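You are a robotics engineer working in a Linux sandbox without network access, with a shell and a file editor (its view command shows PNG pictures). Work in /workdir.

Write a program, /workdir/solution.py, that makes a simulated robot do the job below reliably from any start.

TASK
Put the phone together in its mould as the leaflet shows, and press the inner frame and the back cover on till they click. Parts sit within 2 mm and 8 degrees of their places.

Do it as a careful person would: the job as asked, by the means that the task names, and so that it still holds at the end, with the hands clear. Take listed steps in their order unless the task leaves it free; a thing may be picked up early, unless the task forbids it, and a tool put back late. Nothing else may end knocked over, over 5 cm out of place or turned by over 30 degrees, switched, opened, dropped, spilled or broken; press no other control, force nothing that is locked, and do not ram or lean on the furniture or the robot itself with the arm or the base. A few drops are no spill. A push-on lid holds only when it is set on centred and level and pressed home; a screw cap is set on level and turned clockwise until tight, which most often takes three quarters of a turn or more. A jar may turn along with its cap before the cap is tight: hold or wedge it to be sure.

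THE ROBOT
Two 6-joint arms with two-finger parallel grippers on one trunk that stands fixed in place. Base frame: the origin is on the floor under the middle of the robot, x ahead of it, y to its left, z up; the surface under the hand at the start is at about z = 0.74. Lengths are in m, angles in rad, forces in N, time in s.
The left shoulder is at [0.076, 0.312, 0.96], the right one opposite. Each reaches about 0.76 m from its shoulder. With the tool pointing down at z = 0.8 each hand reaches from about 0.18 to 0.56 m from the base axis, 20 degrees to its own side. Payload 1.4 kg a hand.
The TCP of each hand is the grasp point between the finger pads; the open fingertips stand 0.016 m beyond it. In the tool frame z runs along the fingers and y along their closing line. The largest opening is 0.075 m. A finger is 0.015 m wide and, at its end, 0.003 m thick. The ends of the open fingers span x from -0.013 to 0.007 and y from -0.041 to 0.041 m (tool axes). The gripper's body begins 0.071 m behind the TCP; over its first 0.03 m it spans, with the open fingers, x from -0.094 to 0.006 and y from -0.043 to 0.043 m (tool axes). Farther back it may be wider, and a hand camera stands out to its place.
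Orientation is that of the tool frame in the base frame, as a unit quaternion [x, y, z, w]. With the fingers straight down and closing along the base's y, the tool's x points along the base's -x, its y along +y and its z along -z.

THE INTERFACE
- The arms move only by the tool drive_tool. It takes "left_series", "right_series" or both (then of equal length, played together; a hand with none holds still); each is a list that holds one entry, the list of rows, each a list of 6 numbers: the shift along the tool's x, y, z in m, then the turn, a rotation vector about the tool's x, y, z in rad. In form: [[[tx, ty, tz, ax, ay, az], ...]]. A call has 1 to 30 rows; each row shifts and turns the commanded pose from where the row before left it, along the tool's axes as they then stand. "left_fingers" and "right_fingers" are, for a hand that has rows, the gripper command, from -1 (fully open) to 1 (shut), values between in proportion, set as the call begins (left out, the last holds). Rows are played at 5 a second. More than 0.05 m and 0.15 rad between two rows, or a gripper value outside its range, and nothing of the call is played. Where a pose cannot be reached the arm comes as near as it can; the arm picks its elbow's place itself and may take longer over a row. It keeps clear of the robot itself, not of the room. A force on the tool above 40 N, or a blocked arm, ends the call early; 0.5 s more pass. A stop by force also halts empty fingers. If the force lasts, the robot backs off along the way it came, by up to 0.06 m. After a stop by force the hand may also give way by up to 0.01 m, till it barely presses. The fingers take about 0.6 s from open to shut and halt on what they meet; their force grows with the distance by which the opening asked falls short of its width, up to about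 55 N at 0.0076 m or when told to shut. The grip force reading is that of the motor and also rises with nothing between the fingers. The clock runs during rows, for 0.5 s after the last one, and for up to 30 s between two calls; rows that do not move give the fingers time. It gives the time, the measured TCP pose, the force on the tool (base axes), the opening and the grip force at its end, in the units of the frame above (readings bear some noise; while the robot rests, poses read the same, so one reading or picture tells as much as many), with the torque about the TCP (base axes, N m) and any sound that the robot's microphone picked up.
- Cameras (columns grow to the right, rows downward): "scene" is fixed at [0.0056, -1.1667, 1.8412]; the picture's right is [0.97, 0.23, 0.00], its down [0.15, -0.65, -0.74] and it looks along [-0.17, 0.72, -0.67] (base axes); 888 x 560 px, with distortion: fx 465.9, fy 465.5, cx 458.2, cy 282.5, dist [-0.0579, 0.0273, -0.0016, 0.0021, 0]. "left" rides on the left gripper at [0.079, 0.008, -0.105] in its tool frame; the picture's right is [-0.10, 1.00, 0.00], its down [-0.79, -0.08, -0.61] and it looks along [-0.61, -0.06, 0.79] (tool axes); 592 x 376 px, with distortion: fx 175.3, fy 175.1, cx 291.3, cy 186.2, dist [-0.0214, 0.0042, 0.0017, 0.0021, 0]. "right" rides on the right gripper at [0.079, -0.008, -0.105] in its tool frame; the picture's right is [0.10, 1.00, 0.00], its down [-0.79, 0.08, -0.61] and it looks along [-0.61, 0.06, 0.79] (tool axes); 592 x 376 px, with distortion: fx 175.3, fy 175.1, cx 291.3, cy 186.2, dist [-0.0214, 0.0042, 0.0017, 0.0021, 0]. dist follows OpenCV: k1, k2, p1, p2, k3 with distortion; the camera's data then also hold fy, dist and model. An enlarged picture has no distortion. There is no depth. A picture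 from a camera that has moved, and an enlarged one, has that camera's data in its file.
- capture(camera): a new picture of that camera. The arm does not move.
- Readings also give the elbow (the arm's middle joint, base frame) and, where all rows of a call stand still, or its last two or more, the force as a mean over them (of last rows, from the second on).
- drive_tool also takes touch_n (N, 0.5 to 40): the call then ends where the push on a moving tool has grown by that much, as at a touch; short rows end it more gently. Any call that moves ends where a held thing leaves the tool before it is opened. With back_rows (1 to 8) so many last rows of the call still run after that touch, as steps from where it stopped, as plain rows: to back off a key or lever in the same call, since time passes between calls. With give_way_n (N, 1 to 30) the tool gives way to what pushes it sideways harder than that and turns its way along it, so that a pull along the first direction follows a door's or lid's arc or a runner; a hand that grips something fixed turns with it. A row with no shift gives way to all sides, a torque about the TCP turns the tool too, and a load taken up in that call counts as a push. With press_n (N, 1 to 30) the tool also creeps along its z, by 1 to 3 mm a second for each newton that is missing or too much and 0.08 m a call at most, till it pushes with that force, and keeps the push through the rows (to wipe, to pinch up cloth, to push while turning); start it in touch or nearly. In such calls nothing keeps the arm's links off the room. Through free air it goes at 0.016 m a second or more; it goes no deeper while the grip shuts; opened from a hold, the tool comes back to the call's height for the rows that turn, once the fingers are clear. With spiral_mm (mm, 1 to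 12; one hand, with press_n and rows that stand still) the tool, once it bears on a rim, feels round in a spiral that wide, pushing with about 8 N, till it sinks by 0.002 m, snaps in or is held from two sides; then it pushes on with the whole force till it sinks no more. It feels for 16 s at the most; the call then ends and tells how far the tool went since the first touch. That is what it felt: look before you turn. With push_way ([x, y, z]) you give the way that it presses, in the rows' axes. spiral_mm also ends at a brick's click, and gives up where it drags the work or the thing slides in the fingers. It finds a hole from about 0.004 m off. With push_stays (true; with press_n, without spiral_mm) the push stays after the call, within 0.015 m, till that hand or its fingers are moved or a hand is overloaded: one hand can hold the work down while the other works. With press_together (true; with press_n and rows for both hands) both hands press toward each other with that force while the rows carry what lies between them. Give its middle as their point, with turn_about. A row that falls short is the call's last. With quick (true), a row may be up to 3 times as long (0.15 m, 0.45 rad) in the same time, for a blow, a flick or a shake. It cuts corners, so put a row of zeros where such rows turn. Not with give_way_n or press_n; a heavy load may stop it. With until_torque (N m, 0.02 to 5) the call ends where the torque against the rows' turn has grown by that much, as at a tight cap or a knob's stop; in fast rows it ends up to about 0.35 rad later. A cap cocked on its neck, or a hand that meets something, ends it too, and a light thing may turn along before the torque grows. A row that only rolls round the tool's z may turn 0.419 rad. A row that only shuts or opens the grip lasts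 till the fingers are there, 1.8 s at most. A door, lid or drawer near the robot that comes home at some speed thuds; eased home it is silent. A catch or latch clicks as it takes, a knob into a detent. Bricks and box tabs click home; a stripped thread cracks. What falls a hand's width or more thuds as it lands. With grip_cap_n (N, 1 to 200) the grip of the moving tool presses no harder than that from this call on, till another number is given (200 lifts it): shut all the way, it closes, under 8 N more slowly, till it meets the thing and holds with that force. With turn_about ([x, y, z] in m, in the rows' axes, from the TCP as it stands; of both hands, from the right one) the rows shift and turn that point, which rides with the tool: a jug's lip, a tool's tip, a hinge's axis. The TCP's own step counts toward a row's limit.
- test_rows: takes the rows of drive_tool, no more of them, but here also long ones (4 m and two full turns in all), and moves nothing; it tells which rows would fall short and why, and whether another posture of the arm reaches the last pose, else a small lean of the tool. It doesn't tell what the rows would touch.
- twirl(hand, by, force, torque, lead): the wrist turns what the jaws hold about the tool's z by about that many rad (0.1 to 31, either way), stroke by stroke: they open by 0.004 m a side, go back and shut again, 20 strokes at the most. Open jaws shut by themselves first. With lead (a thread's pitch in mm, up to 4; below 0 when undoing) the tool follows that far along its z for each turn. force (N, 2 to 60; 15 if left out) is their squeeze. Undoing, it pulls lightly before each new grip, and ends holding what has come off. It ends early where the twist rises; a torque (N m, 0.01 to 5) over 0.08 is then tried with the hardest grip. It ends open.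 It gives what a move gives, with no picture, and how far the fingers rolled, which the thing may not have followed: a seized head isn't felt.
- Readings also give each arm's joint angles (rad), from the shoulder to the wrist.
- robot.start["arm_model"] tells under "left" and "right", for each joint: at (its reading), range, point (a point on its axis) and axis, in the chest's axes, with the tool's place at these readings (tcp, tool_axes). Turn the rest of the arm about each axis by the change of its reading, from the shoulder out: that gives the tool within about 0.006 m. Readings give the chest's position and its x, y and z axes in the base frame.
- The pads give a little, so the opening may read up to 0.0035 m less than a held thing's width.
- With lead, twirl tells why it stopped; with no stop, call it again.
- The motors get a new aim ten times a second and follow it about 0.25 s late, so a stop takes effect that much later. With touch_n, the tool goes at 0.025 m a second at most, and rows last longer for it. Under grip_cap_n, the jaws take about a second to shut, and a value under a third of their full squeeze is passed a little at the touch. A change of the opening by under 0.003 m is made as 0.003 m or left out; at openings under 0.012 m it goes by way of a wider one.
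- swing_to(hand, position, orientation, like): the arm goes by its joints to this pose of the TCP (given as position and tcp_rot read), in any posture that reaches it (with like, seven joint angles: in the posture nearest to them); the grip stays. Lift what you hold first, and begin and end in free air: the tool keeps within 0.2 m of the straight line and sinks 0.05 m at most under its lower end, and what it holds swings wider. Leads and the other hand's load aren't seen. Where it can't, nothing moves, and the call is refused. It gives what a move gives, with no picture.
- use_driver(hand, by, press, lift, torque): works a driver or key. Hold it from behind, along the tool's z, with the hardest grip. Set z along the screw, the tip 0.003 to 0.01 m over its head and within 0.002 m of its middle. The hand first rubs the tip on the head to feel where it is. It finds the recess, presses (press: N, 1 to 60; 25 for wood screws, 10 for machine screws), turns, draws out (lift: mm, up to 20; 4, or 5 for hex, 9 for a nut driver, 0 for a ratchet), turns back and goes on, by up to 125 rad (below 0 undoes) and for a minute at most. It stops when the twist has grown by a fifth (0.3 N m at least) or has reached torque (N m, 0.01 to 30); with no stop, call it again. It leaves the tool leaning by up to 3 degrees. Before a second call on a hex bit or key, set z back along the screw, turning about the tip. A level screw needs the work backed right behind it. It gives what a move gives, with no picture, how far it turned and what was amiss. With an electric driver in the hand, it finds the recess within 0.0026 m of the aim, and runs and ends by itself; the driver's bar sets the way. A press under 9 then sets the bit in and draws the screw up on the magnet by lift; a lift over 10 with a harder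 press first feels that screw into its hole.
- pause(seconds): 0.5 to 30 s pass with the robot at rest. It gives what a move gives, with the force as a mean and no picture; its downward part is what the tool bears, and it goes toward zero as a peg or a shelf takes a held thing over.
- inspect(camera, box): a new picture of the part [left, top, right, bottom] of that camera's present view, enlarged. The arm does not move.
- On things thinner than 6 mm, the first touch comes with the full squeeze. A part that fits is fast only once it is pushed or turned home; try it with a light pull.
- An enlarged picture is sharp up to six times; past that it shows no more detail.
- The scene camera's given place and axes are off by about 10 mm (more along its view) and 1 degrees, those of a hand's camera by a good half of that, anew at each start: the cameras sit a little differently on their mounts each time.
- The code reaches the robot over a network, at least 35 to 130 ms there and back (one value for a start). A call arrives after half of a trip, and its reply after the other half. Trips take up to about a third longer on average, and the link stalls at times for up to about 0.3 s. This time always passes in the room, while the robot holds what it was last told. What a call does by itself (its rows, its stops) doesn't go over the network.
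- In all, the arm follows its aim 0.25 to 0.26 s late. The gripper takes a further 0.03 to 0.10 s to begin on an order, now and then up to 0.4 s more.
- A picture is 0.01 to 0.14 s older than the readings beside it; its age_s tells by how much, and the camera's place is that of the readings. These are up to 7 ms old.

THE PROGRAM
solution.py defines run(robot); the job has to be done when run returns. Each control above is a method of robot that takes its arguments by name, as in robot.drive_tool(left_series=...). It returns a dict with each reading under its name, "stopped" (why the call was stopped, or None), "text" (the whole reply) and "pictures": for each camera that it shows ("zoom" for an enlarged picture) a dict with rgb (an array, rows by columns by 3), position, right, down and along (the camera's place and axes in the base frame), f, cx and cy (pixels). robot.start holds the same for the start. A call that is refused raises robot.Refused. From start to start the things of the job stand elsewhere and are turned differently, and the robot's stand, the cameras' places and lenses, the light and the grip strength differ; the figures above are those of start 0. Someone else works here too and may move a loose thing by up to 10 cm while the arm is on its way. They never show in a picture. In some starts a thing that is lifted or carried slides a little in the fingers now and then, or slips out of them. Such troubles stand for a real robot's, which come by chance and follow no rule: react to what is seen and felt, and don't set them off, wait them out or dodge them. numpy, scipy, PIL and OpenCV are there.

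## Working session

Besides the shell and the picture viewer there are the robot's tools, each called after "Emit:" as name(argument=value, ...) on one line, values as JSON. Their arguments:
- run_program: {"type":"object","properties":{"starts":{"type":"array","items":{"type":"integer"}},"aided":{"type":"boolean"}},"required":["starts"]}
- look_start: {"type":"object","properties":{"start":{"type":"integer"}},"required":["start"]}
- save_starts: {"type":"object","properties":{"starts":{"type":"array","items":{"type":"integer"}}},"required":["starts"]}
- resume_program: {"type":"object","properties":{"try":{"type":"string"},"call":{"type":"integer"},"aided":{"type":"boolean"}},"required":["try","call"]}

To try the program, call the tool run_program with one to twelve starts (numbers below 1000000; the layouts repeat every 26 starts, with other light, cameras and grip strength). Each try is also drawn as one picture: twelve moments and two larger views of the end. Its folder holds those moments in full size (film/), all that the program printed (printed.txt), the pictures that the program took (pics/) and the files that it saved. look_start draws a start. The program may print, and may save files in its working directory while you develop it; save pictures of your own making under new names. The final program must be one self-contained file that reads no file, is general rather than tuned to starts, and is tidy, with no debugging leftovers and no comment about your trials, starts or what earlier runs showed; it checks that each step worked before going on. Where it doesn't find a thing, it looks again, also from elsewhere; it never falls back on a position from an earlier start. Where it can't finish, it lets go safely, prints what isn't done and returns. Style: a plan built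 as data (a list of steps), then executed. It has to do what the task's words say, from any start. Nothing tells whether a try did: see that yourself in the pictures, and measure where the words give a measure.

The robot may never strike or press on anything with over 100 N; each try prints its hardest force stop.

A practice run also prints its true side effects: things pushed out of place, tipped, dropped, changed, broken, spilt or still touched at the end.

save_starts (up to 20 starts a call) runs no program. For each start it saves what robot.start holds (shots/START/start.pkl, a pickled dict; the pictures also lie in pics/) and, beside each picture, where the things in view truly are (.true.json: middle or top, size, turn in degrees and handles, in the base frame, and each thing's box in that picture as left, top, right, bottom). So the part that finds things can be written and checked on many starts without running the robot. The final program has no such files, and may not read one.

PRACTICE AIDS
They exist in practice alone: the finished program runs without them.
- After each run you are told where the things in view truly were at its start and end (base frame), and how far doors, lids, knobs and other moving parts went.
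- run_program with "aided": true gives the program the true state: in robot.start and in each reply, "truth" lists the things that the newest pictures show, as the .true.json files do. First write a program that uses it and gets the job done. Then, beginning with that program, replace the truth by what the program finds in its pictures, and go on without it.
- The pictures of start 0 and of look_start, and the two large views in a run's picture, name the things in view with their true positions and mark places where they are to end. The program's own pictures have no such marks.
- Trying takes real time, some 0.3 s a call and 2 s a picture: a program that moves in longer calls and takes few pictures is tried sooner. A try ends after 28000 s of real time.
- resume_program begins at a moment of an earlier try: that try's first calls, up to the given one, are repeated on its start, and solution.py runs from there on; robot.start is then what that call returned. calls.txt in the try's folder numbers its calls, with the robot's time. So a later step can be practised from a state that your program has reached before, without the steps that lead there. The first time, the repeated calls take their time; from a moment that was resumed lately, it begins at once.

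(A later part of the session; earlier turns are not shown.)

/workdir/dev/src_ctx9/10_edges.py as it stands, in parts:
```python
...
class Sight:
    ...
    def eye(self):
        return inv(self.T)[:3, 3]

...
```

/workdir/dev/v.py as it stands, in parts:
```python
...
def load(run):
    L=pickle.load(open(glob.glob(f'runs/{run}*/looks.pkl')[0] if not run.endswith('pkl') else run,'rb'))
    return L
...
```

View /workdir/pics/a.png

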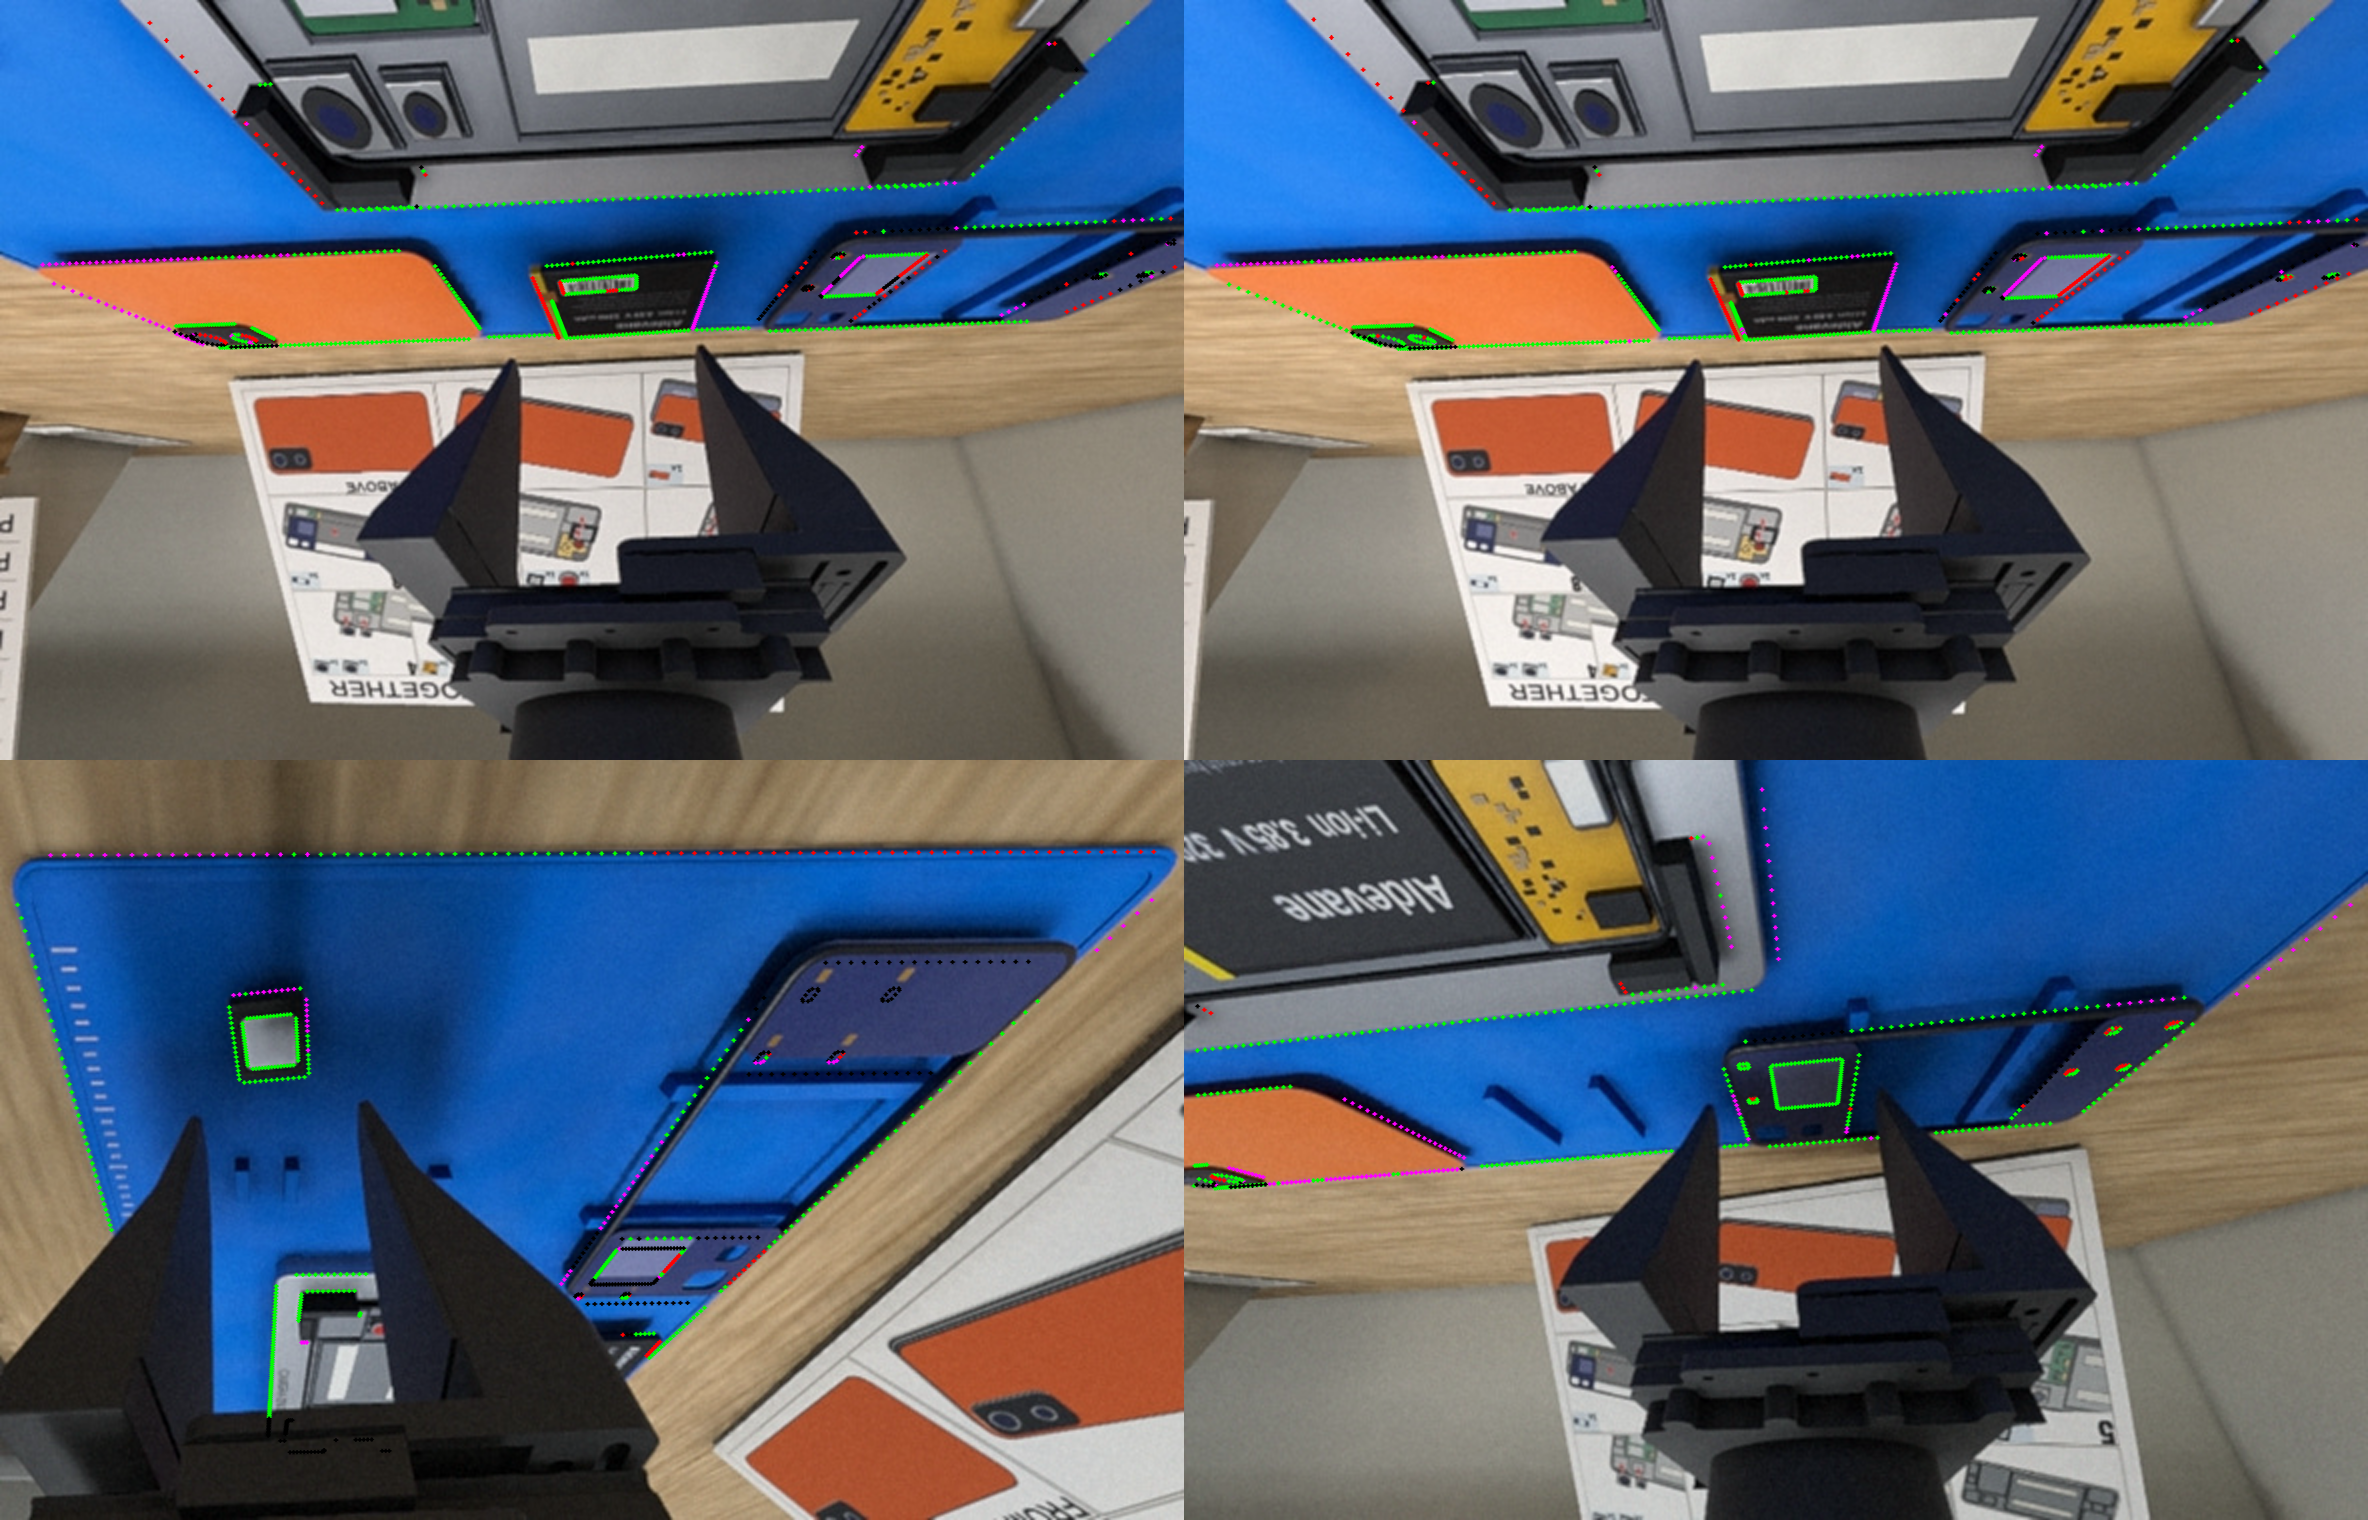

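```bash
cd /workdir; grep -H -m1 "cand inner" runs/046*/log.txt runs/029*/log.txt | cut -c1-150; grep -H -m1 "cand back" runs/046*/log.txt | cut -c1-150;  grep -H -m1 "cand batt" runs/046*/log.txt | cut -c1-150; python3 - <<'E'
import pickle,numpy as np
np.set_printoptions(precision=1,suppress=True,linewidth=200)
for r in ('145','136','139'):
    L=pickle.load(open(f'runs/046_start{r}/looks.pkl','rb'))
    print(r);last=None
    for k,l in enumerate(L):
        if 'inner frame' in l['loose']:
            v=np.r_[l['loose']['inner frame'][:2,3],l['loose'].get('back cover',np.eye(4))[:2,3],l['loose'].get('battery',np.eye(4))[:2,3],l['mould'][:2,3]]
            if last is None or abs(v-last).max()>.4: print('  ',k,v);last=v
E
```

```text
runs/046_start133/log.txt:cand inner frame ((0.78 -148.18 84.11 -2.88 0.05) (0.36 -44.03 89.90 -3.49 0.59) (0.30 -31.05 2.98 -3.40 0.27))
runs/046_start136/log.txt:cand inner frame ((0.77 -148.13 84.17 -3.00 0.05) (0.39 -43.22 79.52 -3.09 2.78) (0.37 -134.14 84.38 -3.21 -0.09))
runs/046_start139/log.txt:cand inner frame ((0.82 -148.25 83.98 -2.92 0.04) (0.39 -40.65 85.93 -3.14 1.36) (0.35 -69.00 87.44 -3.26 0.13))
runs/046_start142/log.txt:cand inner frame ((0.76 -148.14 84.23 -3.04 0.03) (0.36 -43.75 89.06 -3.11 1.74) (0.33 -68.52 84.02 -3.23 -0.48))
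runs/046_start144/log.txt:cand inner frame ((0.81 -148.22 84.20 -3.00 0.05) (0.35 -43.70 85.71 -3.19 1.55) (0.31 -149.62 77.65 -3.14 5.46))
runs/046_start145/log.txt:cand inner frame ((0.79 -148.17 84.20 -3.05 0.04) (0.39 -44.05 87.13 -3.61 -0.03) (0.31 -149.55 77.49 -3.09 6.83))
runs/046_start148/log.txt:cand inner frame ((0.75 -148.11 84.20 -2.92 0.05) (0.40 -43.83 87.96 -3.38 -0.05) (0.37 -134.06 84.50 -3.24 -0.13))
runs/046_start150/log.txt:cand inner frame ((0.77 -148.22 84.06 -2.98 0.09) (0.41 -43.99 87.33 -3.58 -0.18) (0.36 -134.31 84.25 -3.17 -0.07))
runs/029_start104/log.txt:cand inner frame ((0.66 -147.97 84.52 -3.08 -0.01) (0.37 -134.03 85.10 -3.36 -0.16) (0.37 -43.83 89.57 -3.21 1.64))
runs/029_start107/log.txt:cand inner frame ((0.60 -146.99 85.63 -2.98 -0.60) (0.36 -43.79 90.42 -3.49 0.14) (0.30 -105.54 17.21 -3.14 -0.01))
runs/029_start108/log.txt:cand inner frame ((0.72 -147.76 84.95 -3.01 -0.15) (0.39 -44.06 91.70 -3.24 -0.39) (0.38 -133.61 85.49 -3.37 -0.47))
runs/029_start113/log.txt:cand inner frame ((0.64 -147.38 84.62 -2.49 -0.28) (0.42 -44.03 85.75 -3.33 -0.33) (0.41 0.87 -18.45 -3.04 -0.09))
runs/029_start116/log.txt:cand inner frame ((0.70 -147.93 84.53 -3.11 -0.13) (0.36 -133.91 85.14 -3.43 -0.19) (0.35 -44.34 90.30 -3.39 0.41))
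runs/029_start119/log.txt:cand inner frame ((0.70 -147.88 84.63 -2.95 -0.14) (0.36 -39.94 86.46 -3.20 1.98) (0.33 0.99 -17.87 -2.85 0.42))
runs/029_start122/log.txt:cand inner frame ((0.62 -147.97 84.56 -3.07 -0.12) (0.39 -134.00 85.12 -3.39 -0.22) (0.38 -44.03 89.64 -3.29 1.47))
runs/029_start124/log.txt:cand inner frame ((0.69 -147.99 84.50 -3.14 -0.00) (0.41 0.69 -18.63 -2.96 0.02) (0.40 -44.45 86.79 -3.19 1.05))
runs/046_start133/log.txt:cand back cover ((0.87 148.19 85.34 -3.62 -0.10) (0.40 108.79 85.28 -3.38 -0.06) (0.35 -38.53 86.56 -3.18 -0.15))
runs/046_start136/log.txt:cand back cover ((0.83 148.02 85.32 -3.59 0.07) (0.41 -38.91 88.93 -3.26 2.29) (0.40 15.79 -36.10 -3.16 -0.00))
runs/046_start139/log.txt:cand back cover ((0.76 147.92 85.39 -3.66 -0.03) (0.41 -43.95 87.51 -3.10 0.05) (0.35 -68.85 86.49 -3.31 -0.66))
runs/046_start142/log.txt:cand back cover ((0.87 148.24 85.26 -3.58 -0.07) (0.40 108.82 85.21 -3.36 -0.10) (0.38 -38.96 89.60 -3.25 2.99))
runs/046_start144/log.txt:cand back cover ((0.74 148.07 85.52 -3.73 -0.01) (0.41 19.14 -36.21 -3.34 0.06) (0.40 18.19 -2.16 -3.25 0.08))
runs/046_start145/log.txt:cand back cover ((0.82 148.04 85.41 -3.60 0.04) (0.41 -38.91 88.90 -3.23 1.86) (0.38 19.93 -36.18 -3.19 0.04))
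runs/046_start148/log.txt:cand back cover ((0.86 148.16 85.44 -3.58 -0.16) (0.38 -38.92 88.82 -3.22 2.01) (0.32 17.30 -2.74 -3.22 -0.64))
runs/046_start150/log.txt:cand back cover ((0.78 148.08 85.41 -3.62 0.09) (0.41 108.38 85.34 -3.43 -0.12) (0.41 -38.73 88.56 -3.34 1.20))
runs/046_start133/log.txt:cand battery ((0.81 0.32 88.55 -3.62 3.00) (0.40 1.67 59.81 -3.32 2.99) (0.38 -106.09 75.98 -3.20 0.01))
runs/046_start136/log.txt:cand battery ((0.83 0.16 88.77 -3.66 2.94) (0.41 1.57 60.02 -3.36 3.05) (0.38 -106.41 75.61 -3.16 0.15))
runs/046_start139/log.txt:cand battery ((0.78 -0.36 88.10 -3.48 2.85) (0.39 0.78 59.76 -3.23 0.09) (0.39 -106.51 82.28 -3.15 0.06))
runs/046_start142/log.txt:cand battery ((0.79 0.18 88.44 -3.41 2.94) (0.41 1.72 59.85 -3.38 3.04) (0.29 40.35 89.34 -3.23 0.48))
runs/046_start144/log.txt:cand battery ((0.77 0.18 88.37 -3.51 2.84) (0.42 1.30 65.28 -3.19 3.27) (0.40 1.29 60.20 -3.25 0.03))
runs/046_start145/log.txt:cand battery ((0.79 -0.03 88.51 -3.41 2.87) (0.41 1.42 59.92 -3.27 3.00) (0.34 39.76 92.51 -3.11 0.09))
runs/046_start148/log.txt:cand battery ((0.76 0.21 88.68 -3.54 2.96) (0.39 1.54 59.87 -3.23 2.91) (0.38 -106.34 75.79 -3.18 0.17))
runs/046_start150/log.txt:cand battery ((0.78 0.20 88.47 -3.43 2.84) (0.41 1.61 59.90 -3.27 2.96) (0.37 39.75 92.53 -3.04 -0.11))
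145
   3 [-148.2   84.2  148.    85.4   -0.    88.5   -0.   -19.8]
   4 [-146.    83.1  148.4   85.6   -0.    88.5   -0.   -19.8]
   6 [-145.4   82.8  148.6   85.7   -0.    88.5   -0.   -19.9]
   17 [-145.1   82.6  148.4   85.3    0.4   88.4    0.1  -19.9]
   20 [-145.1   82.6  148.4   85.3    0.2   87.9    0.   -20. ]
   35 [-145.1   82.6  148.1   84.9    0.1   87.8   -0.2  -20.2]
   46 [-144.6   82.5  148.2   84.8   -0.2   88.    -0.2  -20. ]
   72 [-144.4   82.7  148.2   84.8   -0.4   88.     0.2  -20.1]
   80 [-144.4   82.7  148.2   85.    -0.4   87.9   -0.2  -20.1]
   86 [-144.4   82.7  148.2   85.    -0.4   87.9   -0.3  -20.5]
   90 [-144.4   82.7  148.2   85.    -0.5   87.9   -0.8  -20.4]
136
   3 [-148.1   84.2  148.    85.3    0.2   88.8   -0.   -19.8]
   4 [-146.9   83.6  148.5   85.5    0.2   88.8   -0.   -19.8]
   6 [-146.3   83.2  148.6   85.5    0.2   88.8   -0.   -19.8]
   10 [-146.1   83.   148.1   85.2   -0.2   88.5    0.   -19.9]
   14 [-145.7   82.7  148.3   85.2   -0.1   88.5   -0.   -19.9]
   37 [-145.6   82.6  148.2   85.1    0.    88.5   -0.3  -19.4]
   44 [-145.6   82.6  148.3   85.2    0.    88.5    0.1  -19.7]
   68 [-145.3   82.5  148.3   85.2   -0.1   88.5   -0.4  -19.6]
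   74 [-144.8   82.3  148.4   85.3   -0.1   88.5   -0.   -19.9]
   91 [-144.6   82.4  148.5   85.3   -0.2   88.2   -0.1  -19.5]
   99 [-144.6   82.4  148.5   85.3   -0.2   88.2   -0.1  -19.9]
   107 [-144.6   82.4  148.5   85.2    0.     0.    -0.1  -20.2]
   124 [-144.7   83.3  148.6   85.2    0.     0.     0.2  -19.9]
   130 [-151.    84.1  148.2   84.9    0.     0.     0.2  -19.8]
139
   3 [-148.2   84.   147.9   85.4   -0.4   88.1   -0.2  -19.8]
   13 [-148.    83.5  147.7   85.7    0.4   88.     0.1  -20. ]
   23 [-147.9   83.2  147.7   85.3    0.7   88.    -0.1  -20.1]
   48 [-147.9   83.2  147.7   85.     0.3   87.8    0.2  -19.9]
   54 [-147.9   83.2  147.7   85.     0.3   87.8   -0.4  -19.5]
   64 [-147.9   83.2  147.7   85.2    0.3   87.8   -0.9  -19.5]
   65 [-147.9   83.2  147.7   85.2    0.3   87.8   -0.2  -19.7]
   82 [-148.    82.8  147.7   85.2    0.5   88.1    0.2  -19.7]
   87 [-148.    82.8  147.7   85.2    0.5   88.1   -0.3  -20. ]
   91 [-147.8   82.8  147.9   85.1   -0.7   88.5   -0.6  -19.9]
   92 [-147.8   82.7  147.9   85.    -1.    89.4   -0.6  -19.9]
   95 [-147.8   82.6  148.    84.9    0.     0.    -0.6  -19.9]
   108 [-147.7   82.6  147.9   84.9    0.     0.    -0.6  -20.4]
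   111 [-147.7   82.6  147.9   84.9    0.     0.    -0.8  -19.8]
```

```bash
cd /workdir; wc -l src/*.py; cat src/50_bench.py
```

```text
   73 src/00_head.py
  360 src/10_edges.py
  201 src/20_models.py
  143 src/30_kin.py
  210 src/40_arm.py
  364 src/50_bench.py
  400 src/60_job.py
  360 src/90_dev.py
 2111 total


# ---------------------------------------------------------------- the bench as the cameras see it

TRANSIT = 21.0    # the height at which the fingertips pass over everything on the mat


def raised(T, height):
    return pose((0, 0, height)) @ T


def at_transit(tool):
    return raised(tool, TRANSIT - carry(tool, (0, 0, TIP))[2])


def levelled(T, z):
    return flat(*T[:2, 3], z, yaw_of(T))


def lies_flat(part, T):
    return np.abs(T[2, :2]) @ part.size[:2] < 1.5


class Bench:
    """Keeps track of the arms, the mould and the parts."""
    SPOTS = [[(0, 0), (-140, 0), (140, 0)], [(-190, -90), (0, -90), (190, -90)], [(190, 90), (0, 90), (-190, 90)]]

    def __init__(self, robot):
        self.robot, self.belief = robot, Belief()
        self.poses = self.belief.poses
        self.belief.put("mat", np.eye(4), np.zeros(6))
        self.mats = self.find_mats()
        self.arms = [Arm(robot, side, self.mats[0]) for side in ("right", "left")]
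        self.active, self.mould_known, self.was_low = None, False, False
        self.loose, self.fitted, self.stands, self.setbacks = set(), set(), {}, 0
        # The part in the active hand, where and how it was taken, its pose in the tool's frame, and how it then looked.
        self.held = self.taken_at = self.grip = self.in_hand = self.held_view = None

    @property
    def mould(self):
        return self.poses["mould"]

    @property
    def mould_edges(self):
        return MOULD + chassis_edges(self.fitted)

    def seat(self, part):
        return self.mould @ part.seat

    def over_mould(self, point, margin=0.0):
        return self.mould_known and (np.abs(carry(inv(self.mould), point)[:2]) < (75 + margin, 34 + margin)).all()

    def known_parts(self):
        return {part: self.seat(part) if part in self.fitted else self.poses[part]
                for part in PARTS if part in self.fitted | self.loose}

    def part_solids(self, without=None):
        return [part.solid @ inv(T) for part, T in self.known_parts().items() if part is not without]

    def obstacles(self, without=None):
        stands = [block(0, 0, *np.multiply(part.size[:2], 0.75), MAT - PEDESTAL, 0) @ inv(T) for part, T in self.stands.items()]
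        return GROUND + stands + placed(WALLS + GUIDES, self.mould) + self.part_solids(without)

    # -- taking bearings

    def find_mats(self):
        """Rough work frames from the first pictures, the likeliest first."""
        found = []
        for name, data in self.robot.start["pictures"].items():
            eye = from_axes([data["right"], data["down"], data["along"]], 1000 * np.array(data["position"]))
            solids = [] if name == "scene" else placed(hand_solids(WIDEST), inv(camera_mount(name)))
            found.append(Sight([Picture(data)], inv(eye), solids).locate(
                MAT_EDGE, MAT_PAINT, np.array([450.0, 0]), 420, 740 - TABLE, np.arange(-np.pi, 0, 3 * DEG), 0.08)[0])
        return [f.T for f in sorted(found, key=lambda f: -f.share)]

    def acquire(self, arm):
        """Finds the mat with this arm's camera, and how that camera sits."""
        known, calibrated = [other.errors.frame() for other in self.arms if other.sighted], False
        for point, frame in itertools.product(((0, 0), (70, -40), (-70, -40), (0, 60)), known + self.mats):
            arm.errors = Errors(arm.chain, frame)
            arm.go(self.viewpoint(arm, point, 150))
            calibrated = calibrated or arm.calibrate()
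            arm.fingers(WIDEST)
            eye = inv(arm.tool @ arm.mount)
            sight = Sight([arm.picture(carry(eye, area(-330, 330, -220, 220, MAT)))], eye, arm.solids)
            rough = sight.locate(MAT_EDGE, MAT_PAINT, np.zeros(2), 150, 0, np.arange(-20, 21) * DEG, 0.12)[0].T
            starts = [rough @ pose((x, y, 0)) for x in range(-70, 71, 35) for y in (-35, 0, 35)] + [np.eye(4)]
            found = max((sight.fit(MAT_EDGE, T, [30, 30, 10, 0.04, 0.04, 0.1], narrowing(25, 0.8), grain=0.5)
                         for T in starts), key=lambda f: f.count)
            if calibrated and found.share > 0.85 and found.count > 150:
                arm.errors, arm.sighted = Errors(arm.chain, levelled(frame @ found.T, frame[2, 3])), True
                self.belief.reset(arm, Errors.DOUBT)
                self.belief.expect(arm, "mat")
                self.belief.learn(arm, "mat", arm.mount @ eye @ found.T, found.doubt)
                return
        raise Trouble("the mat was not found")

    def blinds(self):
        """What hides things from the active camera, in its frame."""
        arm = self.active
        return arm.solids + (placed([hull(self.held.box(0.8))], inv(arm.mount) @ self.in_hand) if self.held else [])

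    def shown(self, thing, model, camera=None):
        """What the active camera, where it is or at another pose, would see of a thing's edges."""
        arm, T = self.active, self.poses[thing]
        camera = arm.tool @ arm.mount if camera is None else camera
        eye = camera[:3, 3]
        points = carry(T, model.seen_from(carry(inv(T), eye)))
        guides = placed(GUIDES, self.mould) if self.mould_known else []
        seen = carry(inv(camera), points)
        return model[arm.in_view(seen) & ~hidden(seen, np.zeros(3), self.blinds())
                     & ~hidden(points, eye, guides, -0.3) & ~hidden(points, eye, self.part_solids(thing), 0.7)]

    def observe(self, sight, thing, model, reach, grain=0.1, share=0.6, shift=0.0):
        """Corrects the belief and the sight by a thing that shows where it is due, or a shift from there, if it does."""
        if len(model.cues) < 12:
            return False
        arm, T = self.active, self.poses[thing]
        doubt = self.belief.expect(arm, thing)
        if shift:
            found = sight.seek(model, T, doubt, reach, grain, shift)
        else:
            found = sight.fit(model, T, doubt, narrowing(reach), grain=grain)
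        if found.share < share or found.count < 12:
            return False
        self.belief.learn(arm, thing, arm.mount @ sight.T @ found.T, found.doubt)
        sight.T = inv(arm.tool @ arm.mount)
        return True

    def sight(self, points, details):
        """Pictures of some points together, and of further sets of points enlarged."""
        arm = self.active
        if len(points) < 25:
            raise Trouble("the camera has nothing to take its bearings from")
        eye = inv(arm.tool @ arm.mount)
        return Sight([arm.picture(carry(eye, p), 6) for p in (points, *details)], eye, self.blinds())

    def orient(self, sight, thing, model, reach, grain, shift):
        """Observes a thing that gives the hand its bearings, with more and more doubt in the arm's readings."""
        for more, share in ((0, 0.62), (2, 0.55), (6, 0.45)):
            self.belief.blur(self.active, np.r_[more * Errors.BACKLASH, np.zeros(len(Errors.DOUBT) - 6)])
            if self.observe(sight, thing, model, reach, grain, share, shift):
                return True
        return False

    def bearings_by_mould(self, details):
        model = self.shown("mould", self.mould_edges)
        sight = self.sight(carry(self.mould, model.corners[:, 0]), details)
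        if not self.orient(sight, "mould", model, 1, 0.1, 2):
            self.mould_known = False
            raise Trouble("the mould is not where it was")
        self.observe(sight, "mat", self.shown("mat", MAT_EDGE), 1, 0.5, 0.7)
        return sight

    def bearings_by_mat(self, details, target):
        """Fits all that lies on the mat as one, and then each thing by itself."""
        marks = [("mat", MAT_EDGE, 0.5)] + [("mould", MOULD, 0.25)] * self.mould_known
        marks += [(part, part.edges.thinned(20 + int(sum(part.size) / 2)), 0.35) for part in PARTS if part in self.loose]
        whole = join(self.shown(thing, model).moved(self.poses[thing]) for thing, model, _ in marks)
        sight = self.sight(whole.corners[:, 0], details)
        if not self.orient(sight, "mat", whole, 2, 0.6, 1):
            raise Trouble("the mat was not made out")
        for thing, model, grain in marks + [("mat", RULER, 0.25)]:
            if thing in self.loose:
                self.belief.blur(thing, (0.1, 0.1, 0, 0, 0, 0.002))
            if thing is not target:
                self.observe(sight, thing, self.shown(thing, model), 1.2, grain, 0.65)
        return sight

    def look(self, *details, target=None, reach=3.0):
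        """Takes the active hand's bearings, and those of a part that lies within reach of its pose."""
        arm = self.active
        self.belief.blur(arm, arm.errors.drift(arm.q))
        if target:
            details = [carry(self.poses[target], target.box(reach + 2))]
        middle = details[0].mean(0) if details else arm.tip
        by_mould = self.over_mould(middle, 17) and arm.tip[2] < 80
        if self.mould_known:
            low = by_mould and arm.tip[2] < TRANSIT - 6
            self.belief.blur("mould", np.array([1, 1, 0, 0, 0, 0.007]) * (0.3 if low or self.was_low else 0.05))
            self.was_low = low
        sight = self.bearings_by_mould(details) if by_mould else self.bearings_by_mat(details, target)
        if target:
            model = self.shown(target, target.marks if self.over_mould(middle) else target.edges)
            if not self.observe(sight, target, model, 1, 0.15, 0.75, reach / 3):
                self.belief.blur(target, (2, 2, 0, 0, 0, 0.06 if target.symmetry else 0))
                if not self.observe(sight, target, model, 1, 0.15, 0.55, reach / 3):
                    self.loose.discard(target)
                    self.fitted.discard(target)
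                    raise Trouble(f"the {target.name} is not where it was")
        sight.solids = arm.solids
        return sight

    def suppose(self, part, T, shift, height, tilt, turn):
        """Starts afresh on a part's pose, with these doubts."""
        self.belief.put(part, T, [shift, shift, height, tilt, tilt, turn if part.symmetry else 0])

    # -- getting about

    def use(self, arm):
        if arm is not self.active:
            self.park()
            self.active = arm
        if not arm.sighted:
            self.acquire(arm)
        return arm

    def park(self):
        arm, self.active = self.active, None
        if arm:
            if arm.sighted:
                self.rise(arm, 70)
            rest = arm.chain.solve(pose((250, np.sign(arm.chain.points[0, 1]) * 440, 970)) @ DOWN)
            arm.follow(arm.path(arm.q, rest, 40))

    def rise(self, arm, height):
        """Straight up, till the fingertips are at least at this height."""
        if arm.tip[2] < height - 3:
            first = [raised(arm.tool, k) for k in (1.5, 4, 8) if arm.tip[2] + k < min(height - 2, 18)]
            arm.go(*map(arm.within_reach, first + [raised(arm.tool, height - arm.tip[2])]), step=15)

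    def travel(self, goal):
        """Up, across and down to a tool pose."""
        arm = self.active
        tip = carry(goal, (0, 0, TIP))
        if np.linalg.norm(tip[:2] - arm.tip[:2]) > 6 or np.linalg.norm(twist(inv(goal) @ arm.tool)[3:]) > 0.1:
            self.rise(arm, TRANSIT)
            arm.go(arm.within_reach(raised(goal, max(TRANSIT - tip[2], 0))), arch=0.2)
            if tip[2] >= TRANSIT - 3:
                return
        arm.go(goal, step=7)

    def viewpoint(self, arm, point, height):
        """A tool pose with the fingertips at this height from which the camera sees a point steeply, clear of the fingers."""
        axis = carry(inv(arm.errors.frame()), arm.chain.points[0])[:2]
        out = np.array(point[:2]) - axis
        for tilt in np.arange(0, 40, 2) * DEG:
            lean = pose((0, 0, height), (0, -tilt, 0)) @ pose((0, 0, TIP)) @ DOWN
            x, _, z = (lean @ arm.mount)[:3, 3]
            distance = max(np.linalg.norm(out) - x - z * np.tan(22 * DEG + tilt), 200)
            T = flat(*(axis + unit(out) * distance), 0, np.arctan2(out[1], out[0])) @ lean
            if distance < 400 or arm.strain(T) < 5:
                break
        return arm.within_reach(T)

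    def nearest_arm(self, point):
        frame = next((arm.errors.frame() for arm in self.arms if arm.sighted), self.mats[0])
        return min(self.arms, key=lambda arm: np.linalg.norm((carry(frame, (*point[:2], 0)) - arm.chain.points[0])[:2])
                   - 40 * (arm is self.active))

    # -- finding things

    def survey(self, x, y):
        """A sight of the bench round a point, with that point. It also finds the mould, if that is wanted and there."""
        arm = self.active if self.held else self.use(self.nearest_arm((x, y)))
        self.travel(self.viewpoint(arm, (x, y), 150))
        if not self.held:
            arm.fingers(WIDEST)
        sight = self.look(*[area(x, x + 115 * a, y, y + 125 * b, PEDESTAL, 2) for a, b in CORNERS])
        if not self.mould_known:
            self.spot_mould(sight, np.array([x, y], float))
        return sight, np.array([x, y], float)

    def spot_mould(self, sight, middle):
        fits, doubt = [], [10, 10, 1, 0.005, 0.005, 0.1]
        rough = sight.locate(PLATE, PLATE_PAINT, middle, 170, 0, np.arange(-np.pi / 2, np.pi / 2, 2 * DEG), 0.3)[0].T
        for T in (rough, rough @ flat(0, 0, 0, np.pi)):
            T = sight.fit(MOULD, T, doubt, narrowing(5, 0.8)).T
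            fits.append(sight.fit(self.mould_edges, T, doubt, (0.7, 0.5, 0.4)))
        if "mould" in self.poses:
            best = max(fits, key=lambda f: np.cos(yaw_of(f.T) - yaw_of(self.mould)))
        else:
            best = max(fits, key=lambda f: f.count)
        if best.count > 150:
            self.belief.put("mould", levelled(best.T, 0), [3, 3, 0, 0, 0, 0.02])
            self.mould_known = self.observe(sight, "mould", self.shown("mould", MOULD), 2, 0.2, shift=1)

    def find_mould(self):
        for spot in ((0, 0), (-90, -30), (90, -30), (0, 70), (0, -90)):
            if not self.mould_known:
                self.survey(*spot)
        if not self.mould_known:
            raise Trouble("the mould was not found")

    def candidates(self, part, surveys, turn, height):
        """Where the part may lie, the likeliest first. Its turn and height may be off from those on its stand by so much."""
        model, found = part.edges, []
        scale = np.clip(30 / model.radius, 0.5, 1.8)
        step, turn = 1.5 / scale / model.radius, min(turn, np.pi / part.symmetry) if part.symmetry else 0
        yaws = yaw_of(self.mould) + np.arange(-turn, turn + step / 2, step)
        paint = part.paint + [(BLUE, ring(part.size[0] + 7, part.size[1] + 7, 0))]
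        for (sight, middle), corner in itertools.product(surveys, CORNERS):
            found += [(sight, f) for f in sight.locate(model, paint, middle + 60 * np.array(corner), 62, PEDESTAL, yaws, scale)]
        others = [T[:2, 3] for other, T in self.known_parts().items() if other is not part]
        found = [(sight, f) for sight, f in found if all(np.linalg.norm(f.T[:2, 3] - other) > 5 for other in others)]
        fits = []
        for sight, rough in sorted(found, key=lambda pair: -pair[1].share)[:8]:
            ray = rough.T[:3, :3].T @ unit(sight.eye - rough.T[:3, 3])
            along = np.r_[ray * height / ray[2], 0, 0, 0]
            doubt = covariance([1.2, 1.2, 0.1, 0.005, 0.005, 0.05 if part.symmetry else 1e-4]) + np.outer(along, along)
            fine = sight.seek(model, rough.T, doubt, 1)
            if all(np.linalg.norm(fine.T[:2, 3] - f.T[:2, 3]) > 3 for f in fits):
                fits.append(Fit(fine.T, (rough.share + fine.share) / 2))
        return sorted(fits, key=lambda f: -f.share)

    def take_stock(self):
        """Finds the mould, and the parts that lie on their stands."""
        surveys = [self.survey(*spot) for spot in self.SPOTS[0]]
        self.find_mould()
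        for part in sorted(PARTS, key=lambda part: -np.prod(part.size)):
            found = self.candidates(part, surveys, 12 * DEG, 0.3)
            if found and found[0].share > 0.6:
                self.suppose(part, levelled(found[0].T, PEDESTAL), 1, 0, 0, 0.03)
                self.stands[part] = self.poses[part]
                self.loose.add(part)

    def find(self, part):
        """Looks for a part that may lie anyhow: first round where it was last, then all over the mat."""
        last, barren = [[self.poses[part][:2, 3]]] if part in self.poses else [], []
        for spots in last + self.SPOTS:
            surveys = [self.survey(*spot) for spot in spots]
            self.find_mould()
            for found in self.candidates(part, surveys, np.pi, 6)[:2]:
                if found.share > 0.45 and all(np.linalg.norm(found.T[:2, 3] - spot) > 4 for spot in barren):
                    barren.append(found.T[:2, 3])
                    if self.confirm(part, found.T):
                        return
        raise Trouble(f"the {part.name} was not found")

    def confirm(self, part, T):
        """Whether a close look bears out that the part lies near T; if so, it is taken to lie where it was seen."""
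        self.suppose(part, T, 2.5, 5, 0.08, 0.05)
        try:
            T = self.examine(part, 4)
        except Trouble:
            return False
        if lift_over(carry(T, [part.top]), GROUND + placed(WALLS, self.mould) + self.part_solids(part), 0, 0) > 0:
            return False
        level = min((TABLE, MAT, PEDESTAL, 0), key=lambda z: abs(z - T[2, 3]))
        if abs(level - T[2, 3]) < 1.4 and lies_flat(part, T):
            self.suppose(part, levelled(T, level), 1, 0, 0, 0.02)
        self.loose.add(part)
        return True

    def examine(self, part, reach):
        """Measures a part from two sides."""
        middle = self.poses[part][:3, 3]
        if not self.active or np.linalg.norm(self.active.tip[:2] - middle[:2]) > max(part.size) / 2 + 8:
            self.travel(self.viewpoint(self.use(self.nearest_arm(middle)), middle, TRANSIT + 10))
        arm = self.active
        self.rise(arm, TRANSIT)
        arm.fingers(WIDEST)
        first = unit(self.look(target=part, reach=reach).eye - middle)

        def worth(T):
            camera = T @ arm.mount
            count = len(self.shown(part, part.marks.thinned(30), camera).cues)
            bearings = len(self.shown("mould", MOULD, camera).cues) if self.over_mould(middle) else 1
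            ray = unit(camera[:3, 3] - middle)
            return count * bearings * ray[2] * min(np.linalg.norm(ray - first), 0.45) * (arm.room(T) > 0.1)
        ways = [(70 * np.cos(a), 70 * np.sin(a), 0) for a in np.arange(0, 360, 30) * DEG]
        self.travel(max((pose(way) @ arm.tool for way in ways), key=worth))
        self.look(target=part, reach=reach / 2)
        return self.poses[part]
```

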